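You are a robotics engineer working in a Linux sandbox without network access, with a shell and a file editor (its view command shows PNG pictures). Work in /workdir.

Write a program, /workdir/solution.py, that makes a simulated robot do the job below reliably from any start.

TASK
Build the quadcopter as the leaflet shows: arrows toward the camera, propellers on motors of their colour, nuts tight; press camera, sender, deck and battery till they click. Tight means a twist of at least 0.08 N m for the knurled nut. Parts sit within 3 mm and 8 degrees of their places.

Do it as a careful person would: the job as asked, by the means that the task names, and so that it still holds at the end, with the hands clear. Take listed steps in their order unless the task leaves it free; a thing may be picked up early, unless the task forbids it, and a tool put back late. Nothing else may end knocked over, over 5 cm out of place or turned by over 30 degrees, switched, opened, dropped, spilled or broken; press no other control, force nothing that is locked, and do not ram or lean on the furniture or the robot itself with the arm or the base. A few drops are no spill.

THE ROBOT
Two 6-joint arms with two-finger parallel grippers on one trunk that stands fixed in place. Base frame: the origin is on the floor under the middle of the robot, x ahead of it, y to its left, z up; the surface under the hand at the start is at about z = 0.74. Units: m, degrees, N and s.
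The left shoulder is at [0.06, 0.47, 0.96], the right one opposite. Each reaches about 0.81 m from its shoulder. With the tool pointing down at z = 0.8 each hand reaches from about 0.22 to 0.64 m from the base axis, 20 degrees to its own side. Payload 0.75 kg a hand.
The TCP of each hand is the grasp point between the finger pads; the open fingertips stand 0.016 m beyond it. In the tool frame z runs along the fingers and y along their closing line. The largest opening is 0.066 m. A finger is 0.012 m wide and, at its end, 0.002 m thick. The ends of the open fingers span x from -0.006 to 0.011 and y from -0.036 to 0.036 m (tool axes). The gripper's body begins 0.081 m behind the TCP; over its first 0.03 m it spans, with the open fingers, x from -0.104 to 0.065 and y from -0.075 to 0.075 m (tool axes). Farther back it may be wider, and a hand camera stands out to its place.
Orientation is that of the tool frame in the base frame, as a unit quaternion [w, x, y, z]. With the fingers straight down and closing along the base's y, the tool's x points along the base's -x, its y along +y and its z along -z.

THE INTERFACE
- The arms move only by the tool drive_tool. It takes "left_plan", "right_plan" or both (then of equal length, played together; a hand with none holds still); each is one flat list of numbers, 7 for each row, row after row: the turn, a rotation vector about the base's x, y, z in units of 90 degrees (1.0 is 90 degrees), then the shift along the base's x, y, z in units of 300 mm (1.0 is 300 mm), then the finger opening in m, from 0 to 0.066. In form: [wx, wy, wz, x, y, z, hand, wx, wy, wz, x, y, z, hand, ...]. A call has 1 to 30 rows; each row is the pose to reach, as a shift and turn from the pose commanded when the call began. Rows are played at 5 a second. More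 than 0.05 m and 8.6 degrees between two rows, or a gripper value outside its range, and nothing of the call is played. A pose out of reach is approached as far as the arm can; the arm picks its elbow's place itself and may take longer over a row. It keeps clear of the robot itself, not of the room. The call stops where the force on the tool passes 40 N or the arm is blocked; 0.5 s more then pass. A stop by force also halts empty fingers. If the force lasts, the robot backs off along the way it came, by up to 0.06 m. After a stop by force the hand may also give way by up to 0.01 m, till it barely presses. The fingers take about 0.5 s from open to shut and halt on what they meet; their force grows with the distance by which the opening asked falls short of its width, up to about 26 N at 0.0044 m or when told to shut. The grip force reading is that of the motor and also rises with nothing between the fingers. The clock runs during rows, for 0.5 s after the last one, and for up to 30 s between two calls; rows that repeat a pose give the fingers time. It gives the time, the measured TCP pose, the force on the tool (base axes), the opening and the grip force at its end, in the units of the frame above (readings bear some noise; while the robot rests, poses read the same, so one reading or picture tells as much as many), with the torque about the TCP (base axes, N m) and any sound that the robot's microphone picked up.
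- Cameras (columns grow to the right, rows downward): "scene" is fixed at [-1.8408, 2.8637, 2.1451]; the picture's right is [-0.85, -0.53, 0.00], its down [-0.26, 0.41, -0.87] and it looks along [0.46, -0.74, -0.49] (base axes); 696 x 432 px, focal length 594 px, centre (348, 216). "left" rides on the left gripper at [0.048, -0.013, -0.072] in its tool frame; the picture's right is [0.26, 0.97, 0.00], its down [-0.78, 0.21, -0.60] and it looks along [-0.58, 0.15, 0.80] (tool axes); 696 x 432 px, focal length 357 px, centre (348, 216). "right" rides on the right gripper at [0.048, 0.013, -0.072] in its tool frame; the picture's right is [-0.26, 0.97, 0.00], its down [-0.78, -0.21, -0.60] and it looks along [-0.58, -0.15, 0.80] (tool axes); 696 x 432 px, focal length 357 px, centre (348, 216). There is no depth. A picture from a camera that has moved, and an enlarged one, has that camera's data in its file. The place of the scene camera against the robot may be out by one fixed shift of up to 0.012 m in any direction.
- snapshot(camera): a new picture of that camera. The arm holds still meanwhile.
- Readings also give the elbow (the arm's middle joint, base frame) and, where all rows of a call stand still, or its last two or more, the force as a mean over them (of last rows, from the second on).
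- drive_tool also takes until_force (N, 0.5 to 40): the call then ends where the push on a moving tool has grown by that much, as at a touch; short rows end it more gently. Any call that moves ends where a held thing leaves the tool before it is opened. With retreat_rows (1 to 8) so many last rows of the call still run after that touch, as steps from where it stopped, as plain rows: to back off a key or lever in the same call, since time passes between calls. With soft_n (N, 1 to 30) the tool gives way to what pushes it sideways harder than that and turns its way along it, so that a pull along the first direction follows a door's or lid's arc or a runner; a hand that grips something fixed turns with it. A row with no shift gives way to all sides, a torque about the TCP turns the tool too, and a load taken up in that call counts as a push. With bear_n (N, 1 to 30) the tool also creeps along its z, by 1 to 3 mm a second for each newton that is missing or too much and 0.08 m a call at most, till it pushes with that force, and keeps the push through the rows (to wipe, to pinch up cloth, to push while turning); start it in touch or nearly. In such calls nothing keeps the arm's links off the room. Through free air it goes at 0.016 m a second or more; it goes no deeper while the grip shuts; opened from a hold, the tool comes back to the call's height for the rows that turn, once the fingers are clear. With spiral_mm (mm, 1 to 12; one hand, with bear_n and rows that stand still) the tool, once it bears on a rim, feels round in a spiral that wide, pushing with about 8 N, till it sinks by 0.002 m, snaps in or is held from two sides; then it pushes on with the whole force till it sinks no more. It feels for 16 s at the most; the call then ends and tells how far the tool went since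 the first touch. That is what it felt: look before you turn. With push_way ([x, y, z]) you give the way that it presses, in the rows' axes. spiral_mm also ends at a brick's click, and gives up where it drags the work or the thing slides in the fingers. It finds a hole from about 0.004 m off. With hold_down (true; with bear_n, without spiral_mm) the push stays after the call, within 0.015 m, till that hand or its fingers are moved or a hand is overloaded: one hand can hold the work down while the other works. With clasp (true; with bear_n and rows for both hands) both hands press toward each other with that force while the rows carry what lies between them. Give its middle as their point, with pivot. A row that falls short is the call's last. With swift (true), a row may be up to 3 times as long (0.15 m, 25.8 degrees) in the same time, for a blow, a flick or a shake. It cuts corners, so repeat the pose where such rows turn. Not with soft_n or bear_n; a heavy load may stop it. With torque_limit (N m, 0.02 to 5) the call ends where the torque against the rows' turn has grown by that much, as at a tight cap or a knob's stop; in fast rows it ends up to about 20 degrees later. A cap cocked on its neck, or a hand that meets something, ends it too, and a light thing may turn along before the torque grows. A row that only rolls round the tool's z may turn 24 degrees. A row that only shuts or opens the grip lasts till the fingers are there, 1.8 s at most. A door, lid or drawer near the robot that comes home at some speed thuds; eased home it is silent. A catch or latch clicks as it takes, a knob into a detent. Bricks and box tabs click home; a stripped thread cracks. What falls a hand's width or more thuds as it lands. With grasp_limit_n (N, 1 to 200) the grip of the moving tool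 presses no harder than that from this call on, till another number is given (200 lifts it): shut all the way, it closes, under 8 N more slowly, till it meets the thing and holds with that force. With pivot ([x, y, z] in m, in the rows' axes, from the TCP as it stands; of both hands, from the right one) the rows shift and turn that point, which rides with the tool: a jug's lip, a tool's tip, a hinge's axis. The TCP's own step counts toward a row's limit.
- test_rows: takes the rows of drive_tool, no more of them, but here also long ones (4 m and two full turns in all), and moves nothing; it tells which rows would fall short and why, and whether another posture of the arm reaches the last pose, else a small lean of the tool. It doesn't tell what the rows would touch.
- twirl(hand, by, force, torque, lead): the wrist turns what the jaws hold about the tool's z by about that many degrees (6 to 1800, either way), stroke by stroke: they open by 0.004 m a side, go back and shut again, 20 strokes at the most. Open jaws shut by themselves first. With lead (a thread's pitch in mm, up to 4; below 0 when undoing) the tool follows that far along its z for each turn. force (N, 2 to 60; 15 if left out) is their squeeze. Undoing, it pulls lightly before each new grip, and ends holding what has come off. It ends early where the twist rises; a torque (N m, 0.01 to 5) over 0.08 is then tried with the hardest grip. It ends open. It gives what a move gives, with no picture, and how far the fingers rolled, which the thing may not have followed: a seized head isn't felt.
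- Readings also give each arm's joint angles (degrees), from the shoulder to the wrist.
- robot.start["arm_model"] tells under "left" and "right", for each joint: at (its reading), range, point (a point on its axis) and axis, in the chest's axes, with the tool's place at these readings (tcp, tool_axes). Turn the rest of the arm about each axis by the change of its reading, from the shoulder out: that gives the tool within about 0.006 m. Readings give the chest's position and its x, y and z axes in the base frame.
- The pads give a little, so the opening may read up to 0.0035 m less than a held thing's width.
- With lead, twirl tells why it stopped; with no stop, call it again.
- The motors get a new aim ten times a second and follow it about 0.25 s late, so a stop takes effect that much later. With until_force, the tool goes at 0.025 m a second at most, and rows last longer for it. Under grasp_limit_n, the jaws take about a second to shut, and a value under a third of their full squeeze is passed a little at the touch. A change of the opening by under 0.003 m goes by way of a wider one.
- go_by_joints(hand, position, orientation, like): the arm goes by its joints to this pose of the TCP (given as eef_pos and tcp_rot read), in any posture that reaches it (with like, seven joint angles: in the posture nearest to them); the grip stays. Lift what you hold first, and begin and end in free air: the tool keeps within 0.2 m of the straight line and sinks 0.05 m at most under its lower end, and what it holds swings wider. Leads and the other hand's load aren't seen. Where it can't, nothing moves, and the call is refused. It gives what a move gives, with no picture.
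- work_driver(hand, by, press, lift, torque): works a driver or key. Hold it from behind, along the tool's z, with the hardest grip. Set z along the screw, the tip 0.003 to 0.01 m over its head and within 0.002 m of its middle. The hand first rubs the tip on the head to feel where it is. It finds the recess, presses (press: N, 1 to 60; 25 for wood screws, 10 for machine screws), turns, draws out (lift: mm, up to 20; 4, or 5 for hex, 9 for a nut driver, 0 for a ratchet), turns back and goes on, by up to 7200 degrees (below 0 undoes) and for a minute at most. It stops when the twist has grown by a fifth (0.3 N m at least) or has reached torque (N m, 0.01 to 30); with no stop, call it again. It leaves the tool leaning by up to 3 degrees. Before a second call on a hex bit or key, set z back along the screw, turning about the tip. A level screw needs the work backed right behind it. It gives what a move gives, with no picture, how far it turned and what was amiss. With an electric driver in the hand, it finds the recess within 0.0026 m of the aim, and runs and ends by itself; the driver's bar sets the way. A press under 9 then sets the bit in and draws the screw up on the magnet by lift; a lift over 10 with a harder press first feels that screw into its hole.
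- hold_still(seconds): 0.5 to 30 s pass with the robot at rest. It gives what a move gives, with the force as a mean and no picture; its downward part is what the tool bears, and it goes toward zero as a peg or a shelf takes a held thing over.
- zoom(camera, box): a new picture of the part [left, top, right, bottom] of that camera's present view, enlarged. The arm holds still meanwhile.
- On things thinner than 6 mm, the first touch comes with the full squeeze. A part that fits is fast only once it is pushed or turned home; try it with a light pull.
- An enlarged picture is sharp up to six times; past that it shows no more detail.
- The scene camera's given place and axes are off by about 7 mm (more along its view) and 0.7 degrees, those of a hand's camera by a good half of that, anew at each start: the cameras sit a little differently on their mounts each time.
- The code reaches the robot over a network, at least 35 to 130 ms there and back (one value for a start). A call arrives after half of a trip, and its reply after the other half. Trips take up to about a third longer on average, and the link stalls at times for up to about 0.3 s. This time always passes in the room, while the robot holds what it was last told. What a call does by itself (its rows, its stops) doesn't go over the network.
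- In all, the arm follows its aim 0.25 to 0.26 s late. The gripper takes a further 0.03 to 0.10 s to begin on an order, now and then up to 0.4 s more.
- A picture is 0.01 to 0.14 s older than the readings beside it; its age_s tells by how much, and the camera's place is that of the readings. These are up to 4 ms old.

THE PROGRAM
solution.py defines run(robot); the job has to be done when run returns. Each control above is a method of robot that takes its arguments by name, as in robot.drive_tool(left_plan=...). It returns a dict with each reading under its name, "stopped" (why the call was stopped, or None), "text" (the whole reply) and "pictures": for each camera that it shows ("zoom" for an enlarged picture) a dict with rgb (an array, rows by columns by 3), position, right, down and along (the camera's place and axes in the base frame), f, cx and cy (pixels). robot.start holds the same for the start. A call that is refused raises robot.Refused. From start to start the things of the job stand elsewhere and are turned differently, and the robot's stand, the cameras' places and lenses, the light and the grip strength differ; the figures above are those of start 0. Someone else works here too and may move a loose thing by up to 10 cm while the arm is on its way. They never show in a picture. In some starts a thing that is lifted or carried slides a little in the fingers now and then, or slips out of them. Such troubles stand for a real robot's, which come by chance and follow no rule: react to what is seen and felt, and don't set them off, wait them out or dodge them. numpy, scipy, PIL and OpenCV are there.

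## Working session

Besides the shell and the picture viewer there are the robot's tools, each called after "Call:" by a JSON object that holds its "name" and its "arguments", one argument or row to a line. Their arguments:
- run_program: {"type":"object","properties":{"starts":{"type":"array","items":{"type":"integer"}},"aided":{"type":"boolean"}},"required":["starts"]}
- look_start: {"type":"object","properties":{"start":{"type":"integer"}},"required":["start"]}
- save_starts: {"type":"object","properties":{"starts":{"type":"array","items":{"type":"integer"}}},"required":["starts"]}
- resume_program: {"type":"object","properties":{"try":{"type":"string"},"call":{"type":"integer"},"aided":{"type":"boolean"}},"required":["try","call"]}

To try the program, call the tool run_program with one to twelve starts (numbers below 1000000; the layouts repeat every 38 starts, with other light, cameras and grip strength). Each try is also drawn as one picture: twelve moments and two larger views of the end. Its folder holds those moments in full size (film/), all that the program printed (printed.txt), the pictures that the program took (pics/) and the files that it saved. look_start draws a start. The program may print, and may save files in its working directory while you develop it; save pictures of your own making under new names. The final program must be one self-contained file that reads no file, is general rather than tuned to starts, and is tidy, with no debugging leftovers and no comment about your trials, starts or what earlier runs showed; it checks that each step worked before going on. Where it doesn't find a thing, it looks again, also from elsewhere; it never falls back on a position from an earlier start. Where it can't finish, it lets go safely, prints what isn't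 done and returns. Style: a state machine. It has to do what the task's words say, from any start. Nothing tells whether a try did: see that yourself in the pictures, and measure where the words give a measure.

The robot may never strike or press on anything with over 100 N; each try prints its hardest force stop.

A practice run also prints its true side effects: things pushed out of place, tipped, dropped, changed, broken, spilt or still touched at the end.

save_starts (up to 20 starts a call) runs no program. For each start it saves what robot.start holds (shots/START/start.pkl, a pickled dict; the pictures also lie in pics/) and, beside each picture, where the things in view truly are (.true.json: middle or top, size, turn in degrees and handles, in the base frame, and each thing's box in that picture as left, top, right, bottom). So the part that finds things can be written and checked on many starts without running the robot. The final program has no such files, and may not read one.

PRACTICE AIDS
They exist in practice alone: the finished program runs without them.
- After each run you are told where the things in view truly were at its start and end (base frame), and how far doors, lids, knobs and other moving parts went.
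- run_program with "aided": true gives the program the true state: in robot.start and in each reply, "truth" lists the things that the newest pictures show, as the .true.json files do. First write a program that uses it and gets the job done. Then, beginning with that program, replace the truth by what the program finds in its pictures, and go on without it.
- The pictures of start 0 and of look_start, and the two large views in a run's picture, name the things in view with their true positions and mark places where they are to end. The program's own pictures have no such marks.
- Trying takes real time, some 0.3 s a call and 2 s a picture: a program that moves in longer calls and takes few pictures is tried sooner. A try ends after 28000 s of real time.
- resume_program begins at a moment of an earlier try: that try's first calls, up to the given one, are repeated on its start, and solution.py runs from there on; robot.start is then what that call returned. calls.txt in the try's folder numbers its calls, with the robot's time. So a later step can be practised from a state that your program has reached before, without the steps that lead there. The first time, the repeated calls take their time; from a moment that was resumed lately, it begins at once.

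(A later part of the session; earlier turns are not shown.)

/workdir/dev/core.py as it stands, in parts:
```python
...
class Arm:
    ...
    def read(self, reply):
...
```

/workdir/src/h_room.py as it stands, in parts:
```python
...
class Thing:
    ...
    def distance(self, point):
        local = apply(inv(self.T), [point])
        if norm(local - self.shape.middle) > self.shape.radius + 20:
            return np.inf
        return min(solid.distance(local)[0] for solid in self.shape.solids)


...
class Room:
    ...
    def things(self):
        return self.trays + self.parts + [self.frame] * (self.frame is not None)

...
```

```bash
cd /workdir && cat src/f_find.py src/g_calib.py src/h_room.py
```

```text
# ---------------------------------------------------------------------------- finding things

class Blob:
    """A patch of one colour, measured as if it lay flat at height z."""

    def __init__(self, view, contour, z):
        middle, sides, _ = cv2.minAreaRect(np.float32(view.on_plane(contour, z)[:, :2]))
        self.middle = np.r_[middle, z]
        self.length, self.width = max(sides), min(sides)


def morph(image, operation, size):
    return cv2.morphologyEx(image, operation, np.ones((size, size), np.uint8))


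def blobs(view, material, z, close=5):
    if material == HOLE:
        grey = cv2.cvtColor(view.rgb, cv2.COLOR_RGB2GRAY)
        mask = np.uint8(grey < 0.62 * morph(grey, cv2.MORPH_CLOSE, 13) - 8)
    elif material == WHITE:
        palest = view.rgb.min(2)
        mask = np.uint8((morph(palest, cv2.MORPH_TOPHAT, 61) > 30) & (suits(WHITE, view.rgb) > 0.5))
        mask = morph(mask, cv2.MORPH_OPEN, 7)
    else:
        mask = morph(np.uint8(suits(material, view.rgb) > 0.5), cv2.MORPH_OPEN, 2)
        mask = morph(mask, cv2.MORPH_CLOSE, close)
    contours = cv2.findContours(mask, cv2.RETR_EXTERNAL, cv2.CHAIN_APPROX_SIMPLE)[0]
    found = [Blob(view, c[:, 0], z) for c in contours
             if cv2.contourArea(c) > (1 if material == HOLE else 12)]
    return [b for b in found if 180 < b.middle[0] < 850 and abs(b.middle[1]) < 750]


def marks(kind, views):
    """The points where the sight lines to a kind's colour patches meet, likeliest first."""
    z = TABLE + 8 + kind.mark[2]
    lines = [(i, view.eye, b.middle) for i, view in enumerate(views)
             for b in blobs(view, kind.colour, z) if kind.sizes[0] < b.length < kind.sizes[1]
             and unit(view.eye - b.middle)[2] > 0.55]
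    if not lines:
        return
    source, eyes, middles = map(np.array, zip(*lines))
    levels = TABLE + np.arange(2.0, 70, 2)
    points = eyes + (middles - eyes) * ((levels[:, None] - eyes[:, 2]) / (z - eyes[:, 2]))[..., None]
    radius = 2.5 + 0.1 * kind.sizes[1]
    votes = np.outer(0.2 - np.abs(levels - z) / 500, np.ones(len(lines)))
    for level, vote in zip(points, votes):
        a, b = cKDTree(level).query_pairs(radius, output_type='ndarray').T
        worth = (1 - np.linalg.norm(level[a] - level[b], axis=1) / radius) * (source[a] != source[b])
        np.add.at(vote, np.r_[a, b], np.r_[worth, worth])
    while votes.any():
        level, line = np.unravel_index(votes.argmax(), votes.shape)
        members = np.linalg.norm(points[level] - points[level, line], axis=1) < radius
        votes[:, members] = 0
        yield np.median(points[level, members], axis=0)


def best_views(views, point, radius, count):
    """The views that show the surroundings of a point best. Straight from above, things glare."""
    ring = point + radius * np.array([(0, 0, 0), *[(0.6 * i, 0.6 * j, 0) for i, j in CORNERS]])
    worth = [view.clear(ring).mean() ** 2 * (1 - 2 * abs(unit(view.eye - point)[2] - 0.9))
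             for view in views]
    return [views[i] for i in np.argsort(worth)[::-1][:count] if worth[i] > 0.1]


def agreement(shape, poses, views):
    """For each of some poses that fill the same room, how many pixels have the right colour."""
    total = np.zeros(len(poses))
    for view in views:
        pixels = view.project(apply(poses[0], shape.corners))[0]
        grid = np.stack(np.meshgrid(*np.linspace(pixels.min(0), pixels.max(0), 50).T), -1)
        grid = grid[view.clear(view.on_plane(grid, poses[0][2, 3]))]
        materials = np.array([shape.cast(T, view.eye, view.rays(grid))[2] for T in poses])
        telling = (materials > METAL).all(0)
        total += suits(materials[:, telling], view.at(grid[telling])).sum(1)
    return total


def fit_part(kind, point, views):
    """The best fit of a part, lying in any way, whose mark is at this point."""
    views = best_views(views, point, kind.shape.radius, 8)
    best, cov = Fit(pose(point), None), spread(kind.lean, 10, 4, 4)
    for rest in kind.rests if views else ():
        upright = rest[2, 2] > 0.5
        turns = [rz(yaw) @ rest for yaw in range(0, (kind.period or 1) if upright else 360, 12)]
        guesses = [pose(point - R @ kind.mark - 7 * UP * (kind.colour == WHITE), R) for R in turns]
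        for _, T, guess in sweep(kind.shape, guesses, views[0], cov, 5)[:2 + 2 * upright]:
            fit = refine(kind.shape, T, views[:4], guess, cov, rounds=((9, 5, 2), (4, 2, 1.2)))
            if fit.quality > best.quality + 0.03 * (not upright and tilt_of(best.T) < 45):
                best = fit
    if kind.twins and best.quality:
        poses = [best.T @ pose(R=rz(yaw)) for yaw in (0, *kind.twins)]
        best.T = poses[agreement(kind.shape, poses, views).argmax()]
    return best


def fit_points(view, T, points, pixels, cov):
    """The pose near T that puts points of a shape on their pixels, and its misfit."""
    prior, stiffness = T, np.linalg.inv(cov)
    for _ in range(4):
        here = view.project(apply(T, points))[0].ravel()
        J = np.array([view.project(apply(nudged(T, 0.01 * step), points))[0].ravel() - here
                      for step in np.eye(6)]).T / 0.01 / 1.5
        miss, back = (np.ravel(pixels) - here) / 1.5, difference(prior, T)
        T = nudged(T, np.linalg.solve(J.T @ J + stiffness, J.T @ miss + stiffness @ back))
    return T, miss @ miss + back @ stiffness @ back


def find_frame(view, cov):
    """The frame's pose from its motors and its orange cradle, and the colours of its motors."""
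    motors = [(b.middle, colour) for colour in (BLUE, GREEN)
              for b in blobs(view, colour, TABLE + MOTOR_TOP - 1)
              if 20 < b.width and b.length < min(42, 1.45 * b.width)]
    cradles = [b.middle for b in blobs(view, ORANGE, TABLE + 15, 9) if 12 < b.length < 45]
    marks = np.array([(x, y, MOTOR_TOP - 1) for x, y in MOTORS] + [(0, -64, 15)])
    guesses = {}
    for (a, _), (b, _) in itertools.combinations(motors, 2):
        for i, j in itertools.permutations(range(4), 2):
            if abs(norm(b - a) / norm(marks[j] - marks[i]) - 1) > 0.2:
                continue
            R = swing(marks[j] - marks[i], b - a)
            T = pose((a + b - R @ (marks[i] + marks[j])) / 2, R)
            places = apply(T, marks)
            match = tuple((k, n) for k in range(4) for n, (p, _) in enumerate(motors)
                          if norm(p - places[k]) < 28)
            swapped = {motors[n][1] != MOTOR_COLOURS[k] for k, n in match}
            if len(swapped) == 1 and any(norm(c - places[4]) < 25 for c in cradles):
                pixels = view.project([motors[n][0] for _, n in match])[0]
                T, misfit = fit_points(view, T, marks[[k for k, _ in match]], pixels, cov)
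                guesses[match] = misfit - 30 * len(match), T, swapped.pop()
    best = Fit(np.eye(4), cov), False
    for _, T, swapped in sorted(guesses.values(), key=lambda guess: guess[0])[:2]:
        fit = refine(FRAMES[swapped], T, [view], T, cov,
                     rounds=((10, 6, 3), (6, 3, 1.5), (3, 1.2, 0.8)))
        if fit.quality > best[0].quality:
            best = fit, swapped
    return best


def find_mount(hand, picture):
    """The camera's true pose in the tool frame, from the outline of the open fingers."""
    fingers = Shape(finger_solids(OPEN, 0, 40, True) + finger_solids(OPEN, -0.01))
    view = View(picture, white_balance([picture['rgb']]), nominal_mount(hand), pose())
    cov = spread(0.3, 0.3, 4, 4)
    guess = sweep(fingers, [pose(view.T[:3, 2] * d) for d in (-6, 0, 6)], view, cov, 10)[0][1]
    fit = refine(fingers, guess, [view], pose(), cov,
                 rounds=((14, 7, 3), (6, 3, 1.5), (3, 1.2, 0.8)))
    return fit.quality, inv(fit.T) @ view.T
# ---------------------------------------------------------------------------- calibration

class Calibration:
    """Finds the joints' zero offsets that make all sightings of the frame agree."""

    def __init__(self, arms):
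        self.arms, self.sightings, self.places = arms, [], []

    def new_place(self, T):
        self.places.append(np.array([yaw_of(T), T[0, 3], T[1, 3]]))

    def add(self, view, fit):
        weight = np.linalg.cholesky(np.linalg.inv(4 * fit.cov + spread(0.15, 0.15, 0.35, 0.35))).T
        self.sightings.append((view.hand, view.q, inv(view.T) @ fit.T, weight,
                               len(self.places) - 1))

    def place(self, index=-1):
        yaw, x, y = self.places[index]
        return pose([x, y, TABLE], rz(yaw))

    def solve(self):
        size = 12 + 3 * len(self.places)
        stiffness = np.r_[np.tile([1.0, 1, 1, 2.5, 2.5, 2.5], 2) ** -2, np.full(size - 12, 1e-6)]
        for tolerance in (1e3, 1e3, 30, 10, 5, 5):
            offsets = np.concatenate([self.arms[hand].offsets for hand in HANDS])
            H, pull = np.diag(stiffness), -stiffness * np.r_[offsets, np.zeros(size - 12)]
            self.misses = []
            for hand, q, seen, weight, index in self.sightings:
                arm, first = self.arms[hand], 6 * HANDS.index(hand)
                T = forward(hand, q + arm.offsets) @ arm.mount @ seen
                J = np.zeros((6, size))
                J[:, first:first + 6] = jacobian(hand, q + arm.offsets, T[:3, 3])
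                J[2:5, 12 + 3 * index:15 + 3 * index] = -np.eye(3)
                self.misses.append(difference(self.place(index), T))
                J, miss = weight @ J, weight @ self.misses[-1]
                trust = 1 / (1 + miss @ miss / tolerance ** 2)
                H, pull = H + trust * J.T @ J, pull + trust * J.T @ miss
            step = np.linalg.solve(H, pull)
            for hand, change in zip(HANDS, step[:12].reshape(2, 6)):
                self.arms[hand].offsets = self.arms[hand].offsets + change
            self.places = list(self.places + step[12:].reshape(-1, 3))
        self.doubt = np.sqrt(np.diag(np.linalg.inv(H)))[:12].reshape(2, 6)
# ---------------------------------------------------------------------------- the table

MAP_CORNER, MAP_SIZE, COARSE = np.array([100.0, -760.0]), np.array([760, 1520]), 4


def coarse_cells():
    cells = np.stack(np.meshgrid(*map(np.arange, MAP_SIZE // COARSE), indexing='ij'), -1)
    return np.dstack([MAP_CORNER + COARSE * (cells + 0.5), np.full(cells.shape[:2], TABLE)])


def table_survey(views):
    """For each cell of the table, the share of its views that show wood, and a step along x."""
    points = coarse_cells()
    seen, wood, step = np.zeros((3, *points.shape[:2]), np.float32)
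    for view in views:
        free = view.clear(points) & (unit(view.eye - points)[..., 2] > 0.5)
        here, nearer, farther = (view.at(view.project(points[free] + [x, 0, 0])[0])
                                 for x in (0, -3, 3))
        seen[free] += 1
        wood[free] += suits(WOOD, here)
        step[free] += suits(WOOD, farther) * ramp(
            np.linalg.norm(np.float32(farther) - nearer, axis=1), 8, 25)
    return np.where(seen, wood / seen.clip(1), 0.5), step / seen.clip(1)


def find_trays(views, wood_share):
    """The poses of the left and the right tray, as rectangles of grey within wood."""
    cells = COARSE * np.stack(np.meshgrid(*[np.arange(-54, 55)] * 2, indexing='ij'), -1)
    best, best_yaw = np.zeros((2, *wood_share.shape))
    for yaw in np.arange(-180, 0, 2.0):
        beyond = (np.abs(cells @ rz(yaw)[:2, :2]) - TRAY).max(-1)
        border = np.float32(np.sign(beyond) * (np.abs(beyond) < 20))
        score = cv2.filter2D(wood_share - 0.5, -1, border / np.abs(border).sum(),
                             borderType=cv2.BORDER_CONSTANT)
        best_yaw[score > best] = yaw
        best = np.maximum(best, score)
    trays, cov = [], spread(0.05, 3, 6, 0.3)
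    for _ in HANDS:
        i, j = np.unravel_index(best.argmax(), best.shape)
        best[:, max(0, j - 60):j + 60] = 0
        T = pose([*MAP_CORNER + COARSE * np.array([i + 0.5, j + 0.5]), TABLE], rz(best_yaw[i, j]))
        near = sorted(views, key=lambda view: -view.inside(
            view.project(apply(T, RIM.corners))[0]).mean())
        trays.append(refine(RIM, T, near[:4], T, cov).T)
    return sorted(trays, key=lambda T: -T[1, 3])


def find_table_edge(step_share, trays):
    """The table's near edge as x at y = 0 and its slope. It is at least as near as the trays."""
    limit = min(apply(T, RIM.corners)[:, 0].min() for T in trays)
    y = np.arange(-500, 500, COARSE)
    best = 0.35, limit, 0.0
    for x, slope in itertools.product(np.arange(limit - 150, limit, 2), np.arange(-0.1, 0.1, 0.005)):
        i, j = ((np.c_[x + slope * y, y] - MAP_CORNER) // COARSE).astype(int).clip(0).T
        best = max(best, (step_share[i, j].mean(), x, slope))
    return best[1:]


class Thing:
    """A part, the frame or a tray, where it was last seen. A mounted part rides on the frame."""

    def __init__(self, shape, T, kind=None):
        self.shape, self.T, self.kind, self.seat = shape, T, kind, None

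    @property
    def middle(self):
        return apply(self.T, self.shape.middle)

    def distance(self, point):
        local = apply(inv(self.T), [point])
        if norm(local - self.shape.middle) > self.shape.radius + 20:
            return np.inf
        return min(solid.distance(local)[0] for solid in self.shape.solids)


class Heights:
    """A map of how high things stand above the table, one cell to a millimetre."""

    def __init__(self, ground, things=()):
        self.cells, self.grown = ground.copy(), {}
        for thing in things:
            for solid in thing.shape.solids:
                corners = apply(thing.T, solid.corners)
                outline = np.int32(corners[:, :2] - MAP_CORNER).clip(0, MAP_SIZE - 1)
                (x0, y0), (x1, y1) = outline.min(0), outline.max(0) + 1
                patch = np.zeros((x1 - x0, y1 - y0), np.uint8)
                cv2.fillConvexPoly(patch, cv2.convexHull(np.int32(outline[:, ::-1] - [y0, x0])),
                                   float(corners[:, 2].max() - TABLE))
                self.cells[x0:x1, y0:y1] = np.maximum(self.cells[x0:x1, y0:y1], patch)

    def under(self, points, margin=0):
        """The z of the highest thing within a margin round each point."""
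        if margin not in self.grown:
            disc = cv2.getStructuringElement(cv2.MORPH_ELLIPSE, (2 * margin + 1,) * 2)
            self.grown[margin] = cv2.dilate(self.cells, disc)
        return TABLE + on_map(self.grown[margin], points)

    def clearance(self, points, margin):
        return (points[..., 2] - self.under(points, margin)).min(-1)


def on_map(cells, points):
    index = (points[..., :2] - MAP_CORNER).astype(np.int32).clip(0, MAP_SIZE - 1)
    return cells[index[..., 0], index[..., 1]]


class Room:
    """The table and what stands on it. Until it is surveyed, it is taken to be crowded."""

    def __init__(self):
        self.frame, self.trays, self.parts = None, [], []
        x = coarse_cells()[..., 0]
        self.set_ground(np.maximum(75, 1.6 * (x - 570)), x < 0)

    def set_ground(self, heights, bare):
        """Takes the coarse maps of things that aren't of the kit, and of the bare table."""
        x, y, _ = coarse_cells().transpose(2, 0, 1)
        robot = np.maximum(98 * (x < 200), 255 * (np.hypot(x - 60, np.abs(y) - 470) < 100))
        self.ground, self.bare = (
            np.uint8(cells).repeat(COARSE, 0).repeat(COARSE, 1)
            for cells in (np.maximum(heights, robot).clip(0, 255), bare))

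    def survey(self, views):
        """Maps the trays, the table's edge and other things: the wide one is the leaning leaflet."""
        wood, step = table_survey(views)
        left, right = find_trays(views, wood)
        self.trays = [Thing(RIM, left), Thing(RIM, right), Thing(ELECTRONICS_RESTS, left)]
        cells = coarse_cells()
        edge, slope = find_table_edge(step, (left, right))
        table = cells[..., 0] > edge + slope * cells[..., 1]
        kit = Heights(0 * self.ground, self.trays + [self.frame]).under(cells, 4) > TABLE
        others = morph(morph(np.uint8((wood < 0.4) & table & ~kit), cv2.MORPH_CLOSE, 2),
                       cv2.MORPH_OPEN, 17)
        count, labels, boxes, _ = cv2.connectedComponentsWithStats(others)
        heights = np.zeros(wood.shape)
        for label in range(1, count):
            region = morph(np.uint8(labels == label), cv2.MORPH_DILATE, 5) & (wood < 0.4) & ~kit
            if boxes[label, cv2.CC_STAT_WIDTH] * COARSE > 360:
                heights += 1.5 * COARSE * np.maximum.accumulate(region, axis=0).cumsum(0)
            else:
                heights += 76 * region
        self.set_ground(heights, table & (heights == 0) & (np.abs(cells[..., 1]) < 600))

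    def things(self):
        return self.trays + self.parts + [self.frame] * (self.frame is not None)

    def heights(self, without=()):
        return Heights(self.ground, [thing for thing in self.things() if thing not in without])

    def missing(self, kind):
        return KIT[kind] - sum(part.kind is kind for part in self.parts)

    def find_parts(self, views):
        """Adds the parts of the kit that these views show and that aren't known yet."""
        for kind in filter(self.missing, KIT):
            found = []
            for point in marks(kind, views):
                sure = [thing for quality, thing in found if quality > 0.45]
                if len(sure) >= self.missing(kind) or len(found) > self.missing(kind) + 8:
                    break
                if on_map(self.bare, point) and all(t.distance(point) > 3 for t in self.things() + sure):
                    fit = fit_part(kind, point, views)
                    thing = Thing(kind.shape, fit.T, kind)
                    same = [f for f in found if norm(f[1].middle - thing.middle) < 9]
                    found = [f for f in found if f not in same]
                    found.append(max(same + [(fit.quality, thing)], key=lambda f: f[0]))
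            found.sort(key=lambda f: -f[0])
            for quality, thing in found:
                thing.quality = quality
            self.debug[kind.name] = [t for _, t in found]
            self.parts += [thing for quality, thing in found[:self.missing(kind)] if quality > 0.2]
```

```bash
cd /workdir && cat dev/exp_survey.py dev/lay.py dev/t_det.py dev/t_det_sum.py dev/t_show.py dev/rec.py dev/dv.py dev/build.py
```

```text
import sys,time
sys.path.insert(0,'/workdir/dev')
from rec import Rec
np.set_printoptions(precision=2,suppress=True,linewidth=170)
SURVEY=[(0,230,-22),(0,420,-20),(-5,530,-5),(-20,540,0),(-22,430,-20),(-35,270,-22),(-55,380,-20),(-40,480,-15),(-35,610,20),(-48,580,10),(-62,500,-10)]
BODY=np.array([[x,y,z] for x,z in((-104,-81),(65,-81),(-135,-111),(65,-200),(-135,-200)) for y in(-75,75)]+[[0,y,16] for y in(-36,36)])
def run(robot):
    robot=Rec(robot); sys.stdout=open('out.txt','w',buffering=1)
    arms={h:Arm(robot,h) for h in HANDS}; C=Calibration(arms)
    park={h:pose([300,470*SIDE[h],1020],ry(180)) for h in HANDS}
    for h,a in arms.items():
        p=robot.start['pictures'][h]; q,a.mount=find_mount(h,p); a.gain=white_balance([p['rgb']]); print('mount',q)
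        a.follow([a.joints_for(park[h])]); a.jump(park[h]); print('park',a.q-a.goal)
    def sight(v):
        f,sw=find_frame(v,spread(3,10,50,10)); print(round(f.quality,2),int(sw),end=' ')
        if f.quality<.3 and robot.tag=='calib': f=locate(FRAMES[0],[C.place()],[v],spread(2,3,10,5),15); print('L',round(f.quality,2),end=' ')
        if f.quality>.3:
            if not C.places: C.new_place(f.T)
            C.add(v,f); C.solve()
    for h,a in arms.items():
        robot.tag='survey'
        for az,r,p in SURVEY:
            R=rz(az*SIDE[h]); a.follow([a.joints_for(pose(SHOULDER[h]+R@[r,0,30],R@ry(180-p)))]); sight(a.look())
        a.follow([a.joints_for(park[h])])
    for h,a in arms.items():
        robot.tag='calib'; F=C.place()
        grid=np.array([(y,p) for y in range(-180,180,10) for p in range(-35,41,5)]); R=np.array([rz(y)@ry(180-p) for y,p in grid]); T=np.tile(np.eye(4),(len(R),1,1)); T[:,:3,:3]=R
        T[:,:3,3]=F[:3,3]-R@(a.mount[:3,3]+280*unit([-.54,.14*SIDE[h],.83])); P=np.einsum('nij,kj->nki',R,BODY)+T[:,None,:3,3]
        ok=a.reaches(T,25)&(P[...,2]>TABLE+70).all(1)&((P[...,0]<600)|(P[...,2]>1040)).all(1)&((P[...,0]>230)|(P[...,2]>880)).all(1)&(P[...,0]>140).all(1); q=a.joints_for(T)[ok]; grid=grid[ok]
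        for k,roll in enumerate(range(-125,126,50)):
            i=np.argmin(np.abs(q[:,5]-roll)+1.5*np.abs(grid[:,1]-(-30,10)[k%2])); a.follow([q[i]]); print('\n',grid[i],q[i],end=' '); sight(a.look())
        print('\n',h,a.offsets,C.doubt.ravel(),np.std(C.misses,0),len(C.misses))
        up=a.q.copy(); up[1]-=12; a.follow([up,a.joints_for(park[h])])
    for h,a in arms.items():
        q=a.q.copy(); q[0]=75*SIDE[h]; a.follow([q])
from dv import *
def rundir(n): return [d for d in glob.glob(f'/workdir/runs/01[6-9]_start{n}')][0]
def truths(L):
    out=[]
    for e in L:
        for t in e['r'].get('truth',[]):
            if 'centre' in t and not any(o['name']==t['name'] and norm(np.subtract(o['centre'],t['centre']))<.004 for o in out): out.append(t)
    return out
def cache(n):
    run=rundir(n); R=FakeRobot(run); arms={h:Arm(R,h) for h in HANDS}; C=Calibration(arms); S=list(shots(run)); info=[]
    for h,a in arms.items():
        a.mount=find_mount(h,R.start['pictures'][h])[1]; a.gain=white_balance([R.start['pictures'][h]['rgb']])
    for e,h,r in S:
        a=arms[h]; a.read(r); v=View(pic(e),a.gain,a.mount,a.tool,Shape(finger_solids(66,.8))); v.hand,v.q=h,a.q
        f,sw=find_frame(v,spread(3,10,50,10))
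        if f.quality<.3 and e['tag']=='calib': f=locate(FRAMES[0],[C.place()],[v],spread(2,3,10,5),15)
        if f.quality>.3:
            if not C.places: C.new_place(f.T)
            C.add(v,f); C.solve()
        info.append((list(e['r']['pictures'].values())[0],h,a.q,e['tag'],f.quality))
    d=dict(views=info,arms={h:(a.offsets,a.mount,a.gain) for h,a in arms.items()},F=C.place(),truth=truths(load(run)),misses=np.array(C.misses))
    pickle.dump(d,open(f'/workdir/cache/{n}.pkl','wb')); return d
def layout(n,views=True):
    d=pickle.load(open(f'/workdir/cache/{n}.pkl','rb')); V=[]; fing=Shape(finger_solids(66,.8))
    for p,h,q,tag,_ in d['views'] if views else []:
        o,m,g=d['arms'][h]; v=View(dict(p,rgb=cv2.imread(p['file'])[...,::-1]),g,m,forward(h,q+o),fing); v.hand,v.q,v.tag=h,q,tag; V.append(v)
    d['V']=V; return d
if __name__=='__main__':
    for n in map(int,sys.argv[1:]):
        d=cache(n); print(n,len(d['truth']),len(d['misses']),np.std(d['misses'],0),flush=True)
from lay import *
NAMES={'power board':'red power board','spacer':'orange stack spacer','flight board':'blue flight board','camera':'white flight camera','sender':'silver video sender','standoff':'purple standoff','deck':'top deck','battery':'yellow flight battery','nut':'knurled nut','blue propeller':'blue propeller','green propeller':'green propeller'}
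if __name__=='__main__':
  for n in map(int,sys.argv[1:]):
    d=layout(n); V=d['V']; room=Room(); room.debug={}; room.frame=Thing(FRAMES[0],d['F']); t0=time.time(); room.survey(V); t1=time.time(); room.find_parts(V); res=[]
    for name,L in room.debug.items():
        for k,th in enumerate(L):
            tt=[t for t in d['truth'] if t['name']==NAMES[name] and norm(np.array(t['centre'])*1e3-th.middle)<18]
            res.append(dict(n=n,kind=name,k=k,p=apply(th.T,th.kind.mark),T=th.T,q=th.quality,true=tt[0] if tt else None,t=(t1-t0,time.time()-t1)))
    pickle.dump(res,open(f'../cache/det{n}.pkl','wb'))
    pickle.dump(dict(ground=room.ground,bare=room.bare,F=d['F'],trays=[t.T for t in room.trays],parts=[(t.kind.name,t.T) for t in room.parts]),open(f'../cache/room{n}.pkl','wb'))
from t_det import *
R=[g for n in range(38) for g in pickle.load(open(f'../cache/det{n}.pkl','rb'))]
for kind,c in KIT.items():
    top=[];rest=[]
    for n in range(38):
        G=sorted([g for g in R if g['n']==n and g['kind']==kind.name],key=lambda g:-g['q']); top+=G[:c]; rest+=G[c:]
        if len(G)<c: print('MISSING',n,end=' ')
    bad=[(g['n'],round(g['q'],2),round(tilt_of(g['T'])),round(wrapped(yaw_of(g['T'])-g['true']['yaw']))) for g in top if g['true'] and (abs(min(tilt_of(g['T']),180-tilt_of(g['T']) if kind.reversible else 999)-g['true'].get('tilt',0))>6 or (kind.period and tilt_of(g['T'])<45 and abs((yaw_of(g['T'])-g['true']['yaw']+kind.period/2)%kind.period-kind.period/2)>6))]
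    print(kind.name,'top',np.percentile([g['q'] for g in top],[0,5,50]),'rest',len(rest),[(g['n'],float(round(g['q'],2))) for g in sorted(rest,key=lambda g:-g['q'])[:3]],'notruth',[g['n'] for g in top if not g['true'] and g['n'] not in(25,36)],'bad',str(bad).replace('np.float64',''))
print(np.mean([g['t'] for g in R],0))
from t_det import *
R=[g for n in range(38) for g in pickle.load(open(f'../cache/det{n}.pkl','rb'))]
K={k.name:k for k in KIT}; sel=[]
for name in sys.argv[3:]:
    kind=K[name]; c=KIT[kind]; top=[];rest=[]
    for n in range(38):
        G=sorted([g for g in R if g['n']==n and g['kind']==kind.name],key=lambda g:-g['q']); top+=G[:c]; rest+=G[c:]
    sel+=[(g,'') for g in sorted(top,key=lambda g:g['q'])[:int(sys.argv[1])]]+[(g,'R') for g in sorted(rest,key=lambda g:-g['q'])[:int(sys.argv[2])]]
ims=[]
for g,t in sel:
    kind=K[g['kind']]; v=best_views(layout(g['n'])['V'],g['p'],kind.shape.radius,4)[0]
    ims.append(label(draw(v,[(kind.shape,g['T'])],3,140),f"{t}{g['n']} {g['q']:.2f} z{g['p'][2]-740:.0f} k{g['k']}"))
sheet(ims,10)
import pickle, time, cv2, numpy as np, os
class Rec:
    """wraps robot; logs calls to log.pkl (appended) and pictures to img/"""
    def __init__(s,robot):
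        s._r=robot; s.start=robot.start; s.Refused=robot.Refused; s._n=0; s._f=open('log.pkl','wb'); s._t=time.time(); s.tag=''
        os.makedirs('img',exist_ok=True); s._log('start',{},robot.start)
    def _log(s,name,kw,r):
        d={k:v for k,v in r.items() if k!='pictures'}
        d['pictures']={}
        for k,p in r.get('pictures',{}).items():
            fn=f'img/{s._n:04d}_{k}.jpg'; cv2.imwrite(fn,p['rgb'][...,::-1],[cv2.IMWRITE_JPEG_QUALITY,97,cv2.IMWRITE_JPEG_SAMPLING_FACTOR,cv2.IMWRITE_JPEG_SAMPLING_FACTOR_444])
            d['pictures'][k]={a:b for a,b in p.items() if a!='rgb'}; d['pictures'][k]['file']=os.path.abspath(fn)
        pickle.dump(dict(n=s._n,name=name,kw=kw,r=d,wall=time.time()-s._t,tag=s.tag),s._f); s._f.flush(); s._n+=1
    def __getattr__(s,name):
        f=getattr(s._r,name)
        def g(**kw):
            r=f(**kw); s._log(name,kw,r); return r
        return g
def load(d):
    out=[]
    with open(d+'/log.pkl','rb') as f:
        while True:
            try: out.append(pickle.load(f))
            except Exception: return out
import os
os.environ['OPENBLAS_NUM_THREADS']='1'
import sys,time,pickle,json,glob
sys.path.insert(0,'/workdir/dev')
from core import *
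from rec import load
np.set_printoptions(precision=2,suppress=True,linewidth=170)
def campose(p):
    R=np.c_[p['right'],p['down'],p['along']]; u,_,v=np.linalg.svd(R)
    return pose(np.array(p['position'])*1e3,u@v)
def pic(e):
    p=dict(list(e['r']['pictures'].values())[0]); p['rgb']=cv2.imread(p['file'])[...,::-1].copy(); return p
def shots(run,tags=None):
    """(entry, hand, last readings) for every picture"""
    last=None
    for e in load(run):
        if 'left_eef_pos' in e['r']: last=e['r']
        if e['name'] in('snapshot','zoom') and (tags is None or e['tag'] in tags): yield e,e['kw']['camera'],last
def truepose(t): return pose([t['centre'][0]*1e3,t['centre'][1]*1e3,t['foot_top_z'][0]*1e3],rz(t['yaw']))
def draw(view,items,k=2,crop=None,others=()):
    im=cv2.resize(view.rgb[...,::-1],None,fx=k,fy=k,interpolation=cv2.INTER_CUBIC); allp=[]
    for shape,T in items:
        o=Outline(shape,T,view,others,most=3000)
        if len(o.points)<2: continue
        o.measure(T,3); m,w,_=o.residuals(T,0.8); P=(o.place(T)[0]+0.5)*k-0.5; allp.append(P)
        for p,ww in zip(P,w/o.weight): cv2.circle(im,(int(p[0]*16),int(p[1]*16)),12,(255,255,0) if ww>0.3 else (255,0,255),-1,cv2.LINE_AA,4)
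    if crop:
        P=np.concatenate(allp) if allp else np.array([[0,0],[696*k,432*k]]); c=(P.min(0)+P.max(0))/2; s=max(P.max(0)-P.min(0))*1.25+20
        A=np.array([[crop/s,0,crop/2-c[0]*crop/s],[0,crop/s,crop/2-c[1]*crop/s]]); im=cv2.warpAffine(im,A,(crop,crop),flags=cv2.INTER_AREA)
    return im
def sheet(ims,cols,out='/tmp/m.png'):
    ims=list(ims)
    while len(ims)%cols: ims.append(ims[0]*0)
    cv2.imwrite(out,np.vstack([np.hstack(ims[i:i+cols]) for i in range(0,len(ims),cols)]))
def label(im,t): cv2.putText(im,str(t),(2,12),0,0.42,(0,0,0),3); cv2.putText(im,str(t),(2,12),0,0.42,(255,255,255),1); return im
def ortho(view,T,z,half,k,grid=10,c=(0,0)):
    g=(np.arange(int(2*half*k))+0.5)/k-half; X,Y=np.meshgrid(g+c[0],-g+c[1])
    px,_=view.project(apply(T,np.stack([X,Y,X*0+z],-1)))
    im=np.clip(cv2.remap(view.rgb,px.astype(np.float32),None,cv2.INTER_CUBIC),0,255).astype(np.uint8)[...,::-1].copy()
    o=im.copy()
    for v in range(-200,201,grid):
        a=int((v-c[0]+half)*k); b=int((half-v+c[1])*k)
        cv2.line(o,(a,0),(a,9999),(255,255,0)); cv2.line(o,(0,b),(9999,b),(255,255,0))
    im=cv2.addWeighted(im,0.7,o,0.3,0)
    for v in range(-200,201,grid):
        a=int((v-c[0]+half)*k); b=int((half-v+c[1])*k)
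        cv2.putText(im,str(v),(a+1,10),0,0.35,(255,255,255)); cv2.putText(im,str(v),(0,b-1),0,0.35,(255,255,255))
    return im
def plot(series,w=1400,h=190,title=''):
    im=np.full((h,w,3),255,np.uint8); cols=[(200,0,0),(0,0,220),(0,150,0),(200,0,200),(0,140,200)]
    series=[(np.arange(len(s)),np.array(s,float)) if not isinstance(s,tuple) else s for s in series]
    X=np.concatenate([s[0] for s in series]); Y=np.concatenate([s[1] for s in series]); x0,x1,y0,y1=np.nanmin(X),np.nanmax(X),np.nanmin(Y),np.nanmax(Y)+1e-9
    f=lambda x,y:(int(40+(x-x0)/(x1-x0+1e-9)*(w-50)),int(h-12-(y-y0)/(y1-y0)*(h-24)))
    for a,b,ax in((y0,y1,1),(x0,x1,0)):
        st=10**np.floor(np.log10((b-a)/2+1e-12)); st*=5 if (b-a)/st>16 else 2 if (b-a)/st>8 else 1
        for v in np.arange(np.ceil(a/st)*st,b,st):
            p,q=(f(x0,v),f(x1,v)) if ax else (f(v,y0),f(v,y1)); cv2.line(im,p,q,(220,220,220)); cv2.putText(im,f'{v:.4g}',(0,p[1]+4) if ax else (p[0],h-2),0,.35,(0,0,0))
    for s,c in zip(series,cols):
        P=[f(x,y) for x,y in zip(*s[:2]) if np.isfinite(y)]
        if len(s)<3: cv2.polylines(im,[np.array(P)],False,c,1,cv2.LINE_AA)
        for p in P: cv2.circle(im,p,2,c,-1)
    cv2.putText(im,title,(45,12),0,.45,(0,0,0)); return im
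def aims(run):
    cur={}
    for e in load(run):
        kw=e['kw']
        if e['name']=='go_by_joints': h=kw['hand']; cur[h]=pose(np.array(kw['position'])*1e3,Rotation.from_quat(np.roll(kw['orientation'],-1)).as_matrix())
        elif e['name']=='drive_tool':
            h='left' if 'left_plan' in kw else 'right'; r=np.array(kw[h+'_plan'][-7:]); cur[h]=nudged(cur[h],np.r_[r[:3]*90,r[3:6]*300])
        else: continue
        yield e,h,inverse(h,cur[h]),np.array(e['r'][h+'_joint angles'])[[0,1,3,4,5,6]]*JOINT_SIGN[h]
class FakeRobot:
    def __init__(s,run):
        s.start=dict(load(run)[0]['r'])
        for p in s.start['pictures'].values(): p['rgb']=cv2.imread(p['file'])[...,::-1].copy()
import glob,sys,os
src='\n\n'.join(open(f).read() for f in sorted(glob.glob('/workdir/src/*.py')))
open('/workdir/dev/core.py','w').write(src)
if len(sys.argv)>1:
    extra='' if sys.argv[1]=='final' else '\n\n'+open(sys.argv[1]).read()
    open('/workdir/solution.py','w').write(src+extra)
```

```bash
cd /workdir && cat dev/exp.py
```

```text
import sys,time
sys.path.insert(0,'/workdir/dev')
from rec import Rec
import dv
np.set_printoptions(precision=2,suppress=True,linewidth=170)
NAMES={'power board':'red power board','spacer':'orange stack spacer','flight board':'blue flight board','camera':'white flight camera','sender':'silver video sender','standoff':'purple standoff','deck':'top deck','battery':'yellow flight battery','nut':'knurled nut','blue propeller':'blue propeller','green propeller':'green propeller'}
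ROUND=list(range(0,360,30))
# name: (grasp yaws, tip z, width, symmetries, depth from entry to seat)
INFO={'power board':([0,90,180,270],-.5,44,[0],21),'spacer':([0,90,180,270],1.5,38,[0,90,180,270],15.4),'flight board':([0,90,180,270],-.5,38,[0],10.4),'camera':([90,270],12,19,[0],7.8),'sender':([90,270],8,24,[0,180],4.9),
'standoff':(ROUND,18,10,ROUND,35),'deck':([90,270],6,42,[0,180],7),'battery':([90,270],16,35,[0],9),'nut':(ROUND,4,16.6,ROUND,9),'blue propeller':([0,180],3,14,ROUND,17),'green propeller':([0,180],3,14,ROUND,17)}
class X:
    def __init__(s,robot):
        s.robot=robot=Rec(robot); sys.stdout=open('out.txt','w',buffering=1); s.n=0; s.truth={}
        s.arms={h:Arm(robot,h) for h in HANDS}; s.C=Calibration(s.arms); s.rng=np.random.default_rng(0)
        for h,a in s.arms.items():
            p=robot.start['pictures'][h]; a.mount=find_mount(h,p)[1]; a.gain=white_balance([p['rgb']])
        s.F=dv.truepose([t for t in robot.start['truth'] if 'frame' in t['name']][0])
        for h in HANDS: s.arms[h].jump(pose([330,450*SIDE[h],1050],ry(180)))
    def ok(s,h,T):
        q=s.arms[h].joints_for(T); return np.isfinite(q).all() and (q>JOINT_LOW+5).all() and (q<JOINT_HIGH-3).all() and q[2]>38
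    def save(s,v,items,name):
        cv2.imwrite(f'v{s.n:03d}_{name.replace(" ","")}.jpg',dv.draw(v,items,2)); s.n+=1
    def calibrate(s,h,n=6):
        a=s.arms[h]
        for yaw in np.linspace(-120,120,n):
            for tr in range(300):
                R=rz(yaw-45*SIDE[h]+s.rng.uniform(-20,20))@ry(180-s.rng.uniform(-35,25)); v=R@unit([-.5,.13*SIDE[h],.856]); T=pose(s.F[:3,3]-v*s.rng.uniform(200,260)-R@a.mount[:3,3],R)
                if not s.ok(h,T) or T[2,3]<840 or (T[:3,3]-150*R[:,2])[0]>560: continue
                a.follow([a.joints_for(T)]); v=a.look(); f,_=find_frame(v,spread(3,10,50,10))
                if f.quality>.3:
                    if not s.C.places: s.C.new_place(f.T)
                    s.C.add(v,f); s.C.solve(); s.F=s.C.place()
                break
        print(h,a.offsets,s.C.doubt.ravel(),np.std(s.C.misses,0),len(s.C.misses))
    def line(s,a,T,**kw):
        T0=a.tool; d=difference(T,T0); n=1+int(norm(d[3:])/25)
        return a.follow([a.joints_for(nudged(T0,d*(k+1)/n)) for k in range(n)],**kw)
    def travel(s,a,T,**kw):
        A=a.tool; A[2,3]=max(A[2,3],880); B=T.copy(); B[2,3]=max(B[2,3],880)
        for k in range(40):
            if not s.ok(a.hand,A): A[:2,3]-=unit(A[:2,3]-SHOULDER[a.hand][:2])*2
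            if not s.ok(a.hand,B): B[:2,3]-=unit(B[:2,3]-SHOULDER[a.hand][:2])*2
        if not a.follow([a.joints_for(x) for x in(A,B,T)],**kw): print('STOP',a.stopped)
    def state(s,a,t=''):
        extra=[l for l in a.text.split('\n') if not l.startswith(('left','right','chest','time'))]
        print('  ',t,'tip',apply(a.tool,TIP),'F',a.force,'w',round(a.width,1),extra)
    def see(s,a,name,T,yaws=(0,),reach=8):
        v=a.look(); f=locate(SHAPES[name],[T@pose(R=rz(y)) for y in yaws],[v],spread(.4,8,10,.7),reach); s.save(v,[(SHAPES[name],f.T)],name); print('   see',name,round(f.quality,2),difference(f.T,T)); return f.T
    def plan(s,h,name,P,S,x=0):
        yaws,z,w,sym,depth=INFO[name]; best=None
        for y in yaws:
          for pitch in sorted(range(-40,41,5),key=abs):
            R=rz(y)@ry(180-pitch); G=pose(np.array([0,0,z])-R@(TIP*[name!='nut',1,1]),R)
            if not s.ok(h,P@G) or s.rim(P@G,w): continue
            for k in sym:
                B=S@pose(R=rz(k))
                if s.ok(h,s.F@B@G):
                    c=abs(pitch)+.02*abs(s.arms[h].joints_for(P@G)[5])+.02*abs(s.arms[h].joints_for(s.F@B@G)[5])
                    if best is None or c<best[0]: best=(c,G,B,y,pitch)
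        print('PLAN',name,best and best[3:]); return best and best[1:3]
    def rim(s,T,w):
        pts=apply(T,[[x,k*y,16] for x in(-3,3,10) for k in(-1,1) for y in np.arange(w/2,w/2+12,1.5)])
        for t in s.trays:
            l=apply(inv(dv.truepose(t)),pts); d=np.maximum(np.abs(l[:,0])-t['size'][0]*500,np.abs(l[:,1])-t['size'][1]*500)
            if ((d>-6)&(d<3)&(l[:,2]<15)).any(): return True
    def pick(s,a,name,P,G,w):
        s.travel(a,shifted(P@G,[0,0,45]),opening=OPEN); P=s.see(a,name,P,(-5,0,5),14); z=P[2,3]
        s.line(a,shifted(P@G,[0,0,14]),opening=min(w+16,66)); P=s.see(a,name,P,reach=3)
        s.line(a,P@G,pace=8)
        for k in range(3):
            e=difference(P@G,a.tool); print('   err',e)
            if norm(e[3:])<.9: break
            s.line(a,P@G)
        P=s.see(a,name,P,reach=2); H=inv(a.tool)@P
        a.grip(0); s.state(a,'shut'); H[1,3]=0; H=s.held(a,name,H)
        s.line(a,shifted(a.tool,[0,0,25]),pace=8); s.state(a,'lifted'); return s.held(a,name,H)
    def held(s,a,name,H,v=None):
        own=v is None; v=v or a.look(); f=locate(SHAPES[name],[a.tool@H],[v],spread(2,2,1,.5),3); print('   held',round(f.quality,2),difference(inv(a.tool)@f.T,H))
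        if own: s.save(v,[(SHAPES[name],f.T)],'held')
        return inv(a.tool)@f.T
    def both(s,a,name,H,S,t=''):
        v=a.look(); H=s.held(a,name,H,v); f=locate(FRAMES[0],[s.F],[v],spread(.3,2,3,.7),4,[(SHAPES[name],a.tool@H)]+[(SHAPES[n],s.F@T) for n,T in s.built]); s.save(v,[(SHAPES[name],a.tool@H),(FRAMES[0],f.T)],t)
        print('   frame',round(f.quality,2),difference(f.T,s.F),'\n   ',t,'OFF',difference(inv(f.T)@a.tool@H,S)); s.F=f.T; return H
    built=[]
    def put(s,h,name,P,S):
        a=s.arms[h]; t0=time.time(); r=s.plan(h,name,P,S); s.robot.tag=name
        if not r: return
        G,S=r; w,depth=INFO[name][2],INFO[name][4]; H=s.pick(a,name,P,G,w)
        at=lambda z:shifted(s.F@S@inv(H),[0,0,z])
        s.travel(a,at(depth+14)); H=s.both(a,name,H,S,'high')
        s.line(a,at(depth+1.5),pace=8); H=s.both(a,name,H,S,'hover')
        for k in range(10):
            e=difference(s.F@S,a.tool@H); r=0 if k<3 else .8
            if name in('nut','standoff') or 'prop' in name: e[2]=0
            a.bear(4 if k else 3,(a.tool@H)[:3,3],e[2:5]+[0,r*np.cos(k*2.4),r*np.sin(k*2.4)]); s.state(a,f'feel{k}'); H=s.both(a,name,H,S,'feel')
            if a.tool[2,3]<at((3.8 if name=='camera' else depth)-1.5)[2,3]: break
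        T=a.tool; T[2,3]=at(.5+5*(name=='nut'))[2,3]
        s.line(a,T,pace=5,free=False); s.state(a,'down'); H=s.both(a,name,H,S,'down')
        for n in (4,8,14,22) if name in('camera','sender','deck','battery') else (4,):
            a.bear(n,(a.tool@H)[:3,3],rows=2); s.state(a,f'press{n}'); click='heard' in a.text; H=s.both(a,name,H,S,'press')
            if click: break
        if name in('camera','sender','deck','battery'):
            T=a.tool; F=s.F; s.line(a,shifted(T,[0,0,5]),free=False); s.state(a,'pull'); v=a.look(); s.save(v,[(FRAMES[0],F)],'pull'); s.line(a,T,free=False); s.state(a,'back'); a.bear(15,(a.tool@H)[:3,3],rows=8); s.state(a,'again')
        a.bear(1,(a.tool@H)[:3,3])
        if name=='nut':
            def tr(t): print(t,'q6',round(a.q[5]),'tq',dv.load('.')[-1]['r'][h+'_wrist_torque'][2],'w',round(a.width,1),a.stopped,'heard' in a.text and a.text.split('heard')[1][:12],a.tool[:3,3],end=' '); s.save(a.look(),[],'screw'); print([(t['name'][-3:],t['centre'],t['yaw']) for t in dv.load('.')[-1]['r']['truth'] if 'frame' in t['name'] or norm(np.array(t['centre'])*1e3-a.tool[:3,3])<40])
            def roll(q6,step=23,**kw):
                b=a.aim.copy(); b[5]=q6; return a.play(list(np.linspace(a.aim,b,2+int(abs(q6-a.aim[5])/step))[1:]),**kw)
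            tr('start')
            for k in range(12):
                ok=roll(165,torque_limit=.06); tr('turn')
                if not ok: break
                a.grip(26); roll(-165); s.line(a,pose([*(s.F@S)[:2,3],s.F[2,3]+16+max(43,47-k)],swing(a.tool[:3,2],-UP)@a.tool[:3,:3])); a.grip(0); tr('shut')
            a.grip(26); s.line(a,pose([*(s.F@S)[:2,3],s.F[2,3]+16+43],swing(a.tool[:3,2],-UP)@a.tool[:3,:3])); roll(0); a.grip(0); tr('shut')
            for k in range(16): roll(a.aim[5]+2+k//4*2); tr('slow')
        a.grip(w+6); s.state(a,'open')
        s.line(a,shifted(a.tool,[0,0,45]),pace=12)
        a.grip(OPEN); T=s.see(a,name,s.F@S,reach=4); s.built=s.built+[(name,S)]; print('took',time.time()-t0)
    def parts(s,name):
        out=[]; s.trays=list({t['name']:t for e in dv.load('.') for t in e['r'].get('truth',[]) if 'tray' in t['name']}.values())
        for e in dv.load('.'):
            for t in e['r'].get('truth',[]):
                if t['name']==NAMES[name]:
                    T=dv.truepose(t)@pose([0,5*(name=='camera'),0])
                    if all(norm(T[:3,3]-o[:3,3])>5 for o in out) and T[2,3]<755: out.append(T)
        return out
    def survey(s,h):
        a=s.arms[h]
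        for x,y,yaw,p in ((300,500,0,-20),(460,480,0,-20),(460,300,-10,-20),(300,330,-10,-20),(300,170,-20,-20)):
            a.follow([a.joints_for(pose([x,y*SIDE[h],1000],rz(yaw*SIDE[h])@ry(180-p)))]); a.look()
SEATS=[('power board',pose([0,0,11])),('spacer',pose([0,0,16.6])),('flight board',pose([0,0,21.6])),('camera',pose([0,-64,11])),('sender',pose([0,64,11]))]+[('standoff',pose([x,y,11])) for x,y in DECK_PINS]+[('deck',pose([0,0,39])),('battery',pose([0,0,42]))]
```

```bash
cd /workdir/dev && python build.py && python t_det_sum.py 2>&1 | cut -c1-600
```

```text
battery top [0.36 0.39 0.6 ] rest 1 [(8, 0.23)] notruth [] bad [(0, (0.61), 1, -179), (2, (0.51), 2, 180), (5, (0.53), 1, 179), (10, (0.59), 1, -179), (11, (0.57), 1, 179), (13, (0.57), 1, 179), (14, (0.59), 1, 180), (16, (0.39), 1, -179), (17, (0.7), 1, 180), (19, (0.63), 1, -180), (20, (0.6), 1, -180), (21, (0.65), 1, -180), (23, (0.67), 1, -180), (24, (0.63), 1, 180), (25, (0.58), 0, 180), (30, (0.69), 1, 180), (32, (0.68), 1, -179), (33, (0.69), 0, 179), (34, (0.36), 1, -179), (35, (0.68), 0, -179), (37, (0.59), 0, -180)]
deck top [0.28 0.3  0.5 ] rest 1 [(8, 0.13)] notruth [] bad []
MISSING 2 MISSING 12 MISSING 16 MISSING 19 MISSING 31 MISSING 34 MISSING 37 power board top [0.09 0.11 0.41] rest 9 [(22, 0.13), (17, 0.1), (5, 0.1)] notruth [13, 18, 35] bad [(4, (0.11), 0, -16)]
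spacer top [0.15 0.15 0.65] rest 38 [(21, 0.18), (4, 0.17), (1, 0.17)] notruth [10, 13, 18] bad [(24, (0.15), 0, 105)]
flight board top [0.05 0.09 0.3 ] rest 111 [(13, 0.11), (29, 0.11), (25, 0.1)] notruth [15, 18, 19] bad [(12, (0.14), 0, 80), (16, (0.11), 0, 129)]
blue propeller top [0.46 0.51 0.69] rest 0 [] notruth [] bad []
MISSING 17 green propeller top [0.43 0.51 0.67] rest 0 [] notruth [] bad []
sender top [0.46 0.52 0.61] rest 20 [(31, 0.26), (24, 0.26), (24, 0.23)] notruth [] bad []
standoff top [0.23 0.4  0.58] rest 3 [(5, 0.16), (36, 0.13), (36, 0.1)] notruth [] bad []
nut top [0.39 0.44 0.73] rest 158 [(30, 0.45), (30, 0.45), (34, 0.44)] notruth [0, 1, 2, 3, 4, 8, 9, 9, 10, 11, 12, 12, 13, 13, 14, 15, 15, 16, 17, 19, 19, 19, 20, 20, 21, 22, 23, 24, 24, 26, 26, 27, 28, 29, 30, 31, 32, 33, 34, 34, 35, 35, 37, 37, 37] bad []
camera top [0.25 0.27 0.59] rest 116 [(15, 0.32), (30, 0.31), (30, 0.3)] notruth [0, 14, 16, 23, 26, 27, 28, 30, 31, 32] bad []
[ 1.43 11.78]
```

```bash
cd /workdir/dev && python t_show.py 10 0 battery camera nut && echo ok
```

```text
ok
```

View /tmp/m.png

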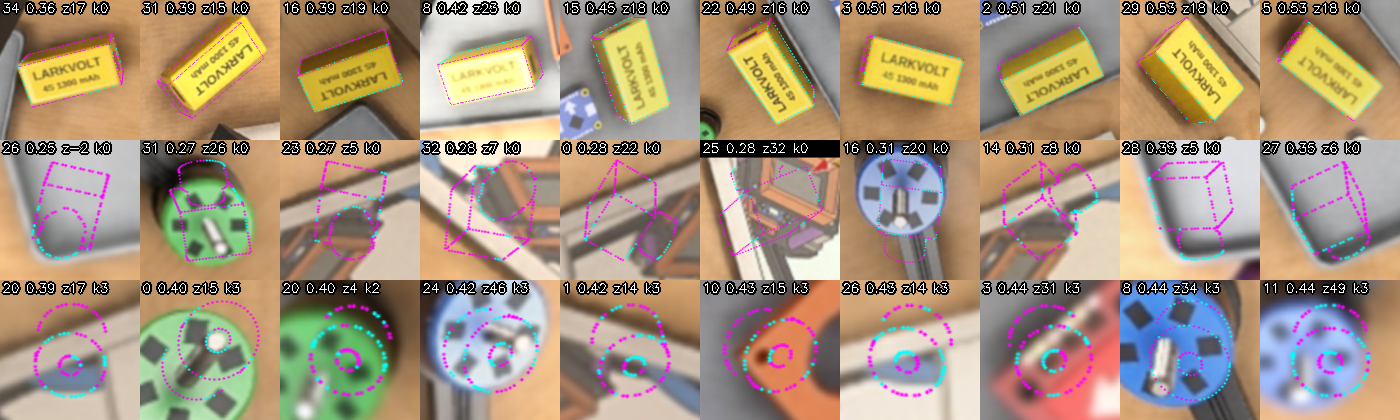

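```bash
cd /workdir/dev && python - <<'E'
import re
s=open('../src/h_room.py').read()
s=s.replace("all(t.distance(point) > 3 for t in self.things() + sure):","all(t.distance(point) > 3 for t in self.parts + [self.frame] + sure):")
open('../src/h_room.py','w').write(s)
E
python build.py; (python t_det.py $(seq 0 18) & python t_det.py $(seq 19 37); wait); python t_det_sum.py 2>&1 | cut -c1-400; python t_show.py 10 10 camera nut
```

```text
battery top [0.36 0.39 0.6 ] rest 1 [(8, 0.23)] notruth [] bad [(0, (0.61), 1, -179), (2, (0.51), 2, 180), (5, (0.53), 1, 179), (10, (0.59), 1, -179), (11, (0.57), 1, 179), (13, (0.57), 1, 179), (14, (0.59), 1, 180), (16, (0.39), 1, -179), (17, (0.7), 1, 180), (19, (0.63), 1, -180), (20, (0.6), 1, -180), (21, (0.65), 1, -180), (23, (0.67), 1, -180), (24, (0.63), 1, 180), (25, (0.58), 0, 180), (30,
deck top [0.28 0.3  0.5 ] rest 2 [(31, 0.35), (8, 0.13)] notruth [] bad []
power board top [0.25 0.28 0.41] rest 16 [(7, 0.22), (14, 0.18), (36, 0.14)] notruth [] bad []
spacer top [0.24 0.41 0.65] rest 34 [(31, 0.21), (28, 0.19), (21, 0.18)] notruth [] bad []
flight board top [0.21 0.24 0.3 ] rest 123 [(10, 0.14), (21, 0.11), (13, 0.11)] notruth [] bad []
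blue propeller top [0.46 0.51 0.69] rest 0 [] notruth [] bad []
green propeller top [0.43 0.51 0.67] rest 0 [] notruth [] bad []
sender top [0.46 0.52 0.61] rest 20 [(31, 0.26), (24, 0.26), (24, 0.23)] notruth [] bad []
standoff top [0.23 0.4  0.58] rest 3 [(5, 0.16), (36, 0.13), (36, 0.1)] notruth [] bad []
nut top [0.39 0.43 0.73] rest 188 [(30, 0.45), (30, 0.45), (35, 0.44)] notruth [0, 1, 3, 8, 9, 9, 10, 11, 13, 13, 14, 15, 15, 16, 17, 19, 20, 20, 21, 22, 23, 24, 24, 26, 26, 27, 28, 29, 30, 32, 33, 34, 34, 35, 37] bad []
camera top [0.25 0.28 0.59] rest 118 [(15, 0.32), (30, 0.31), (14, 0.31)] notruth [0, 14, 16, 23, 26, 27, 28, 30, 31, 32] bad []
[ 1.47 12.66]
```

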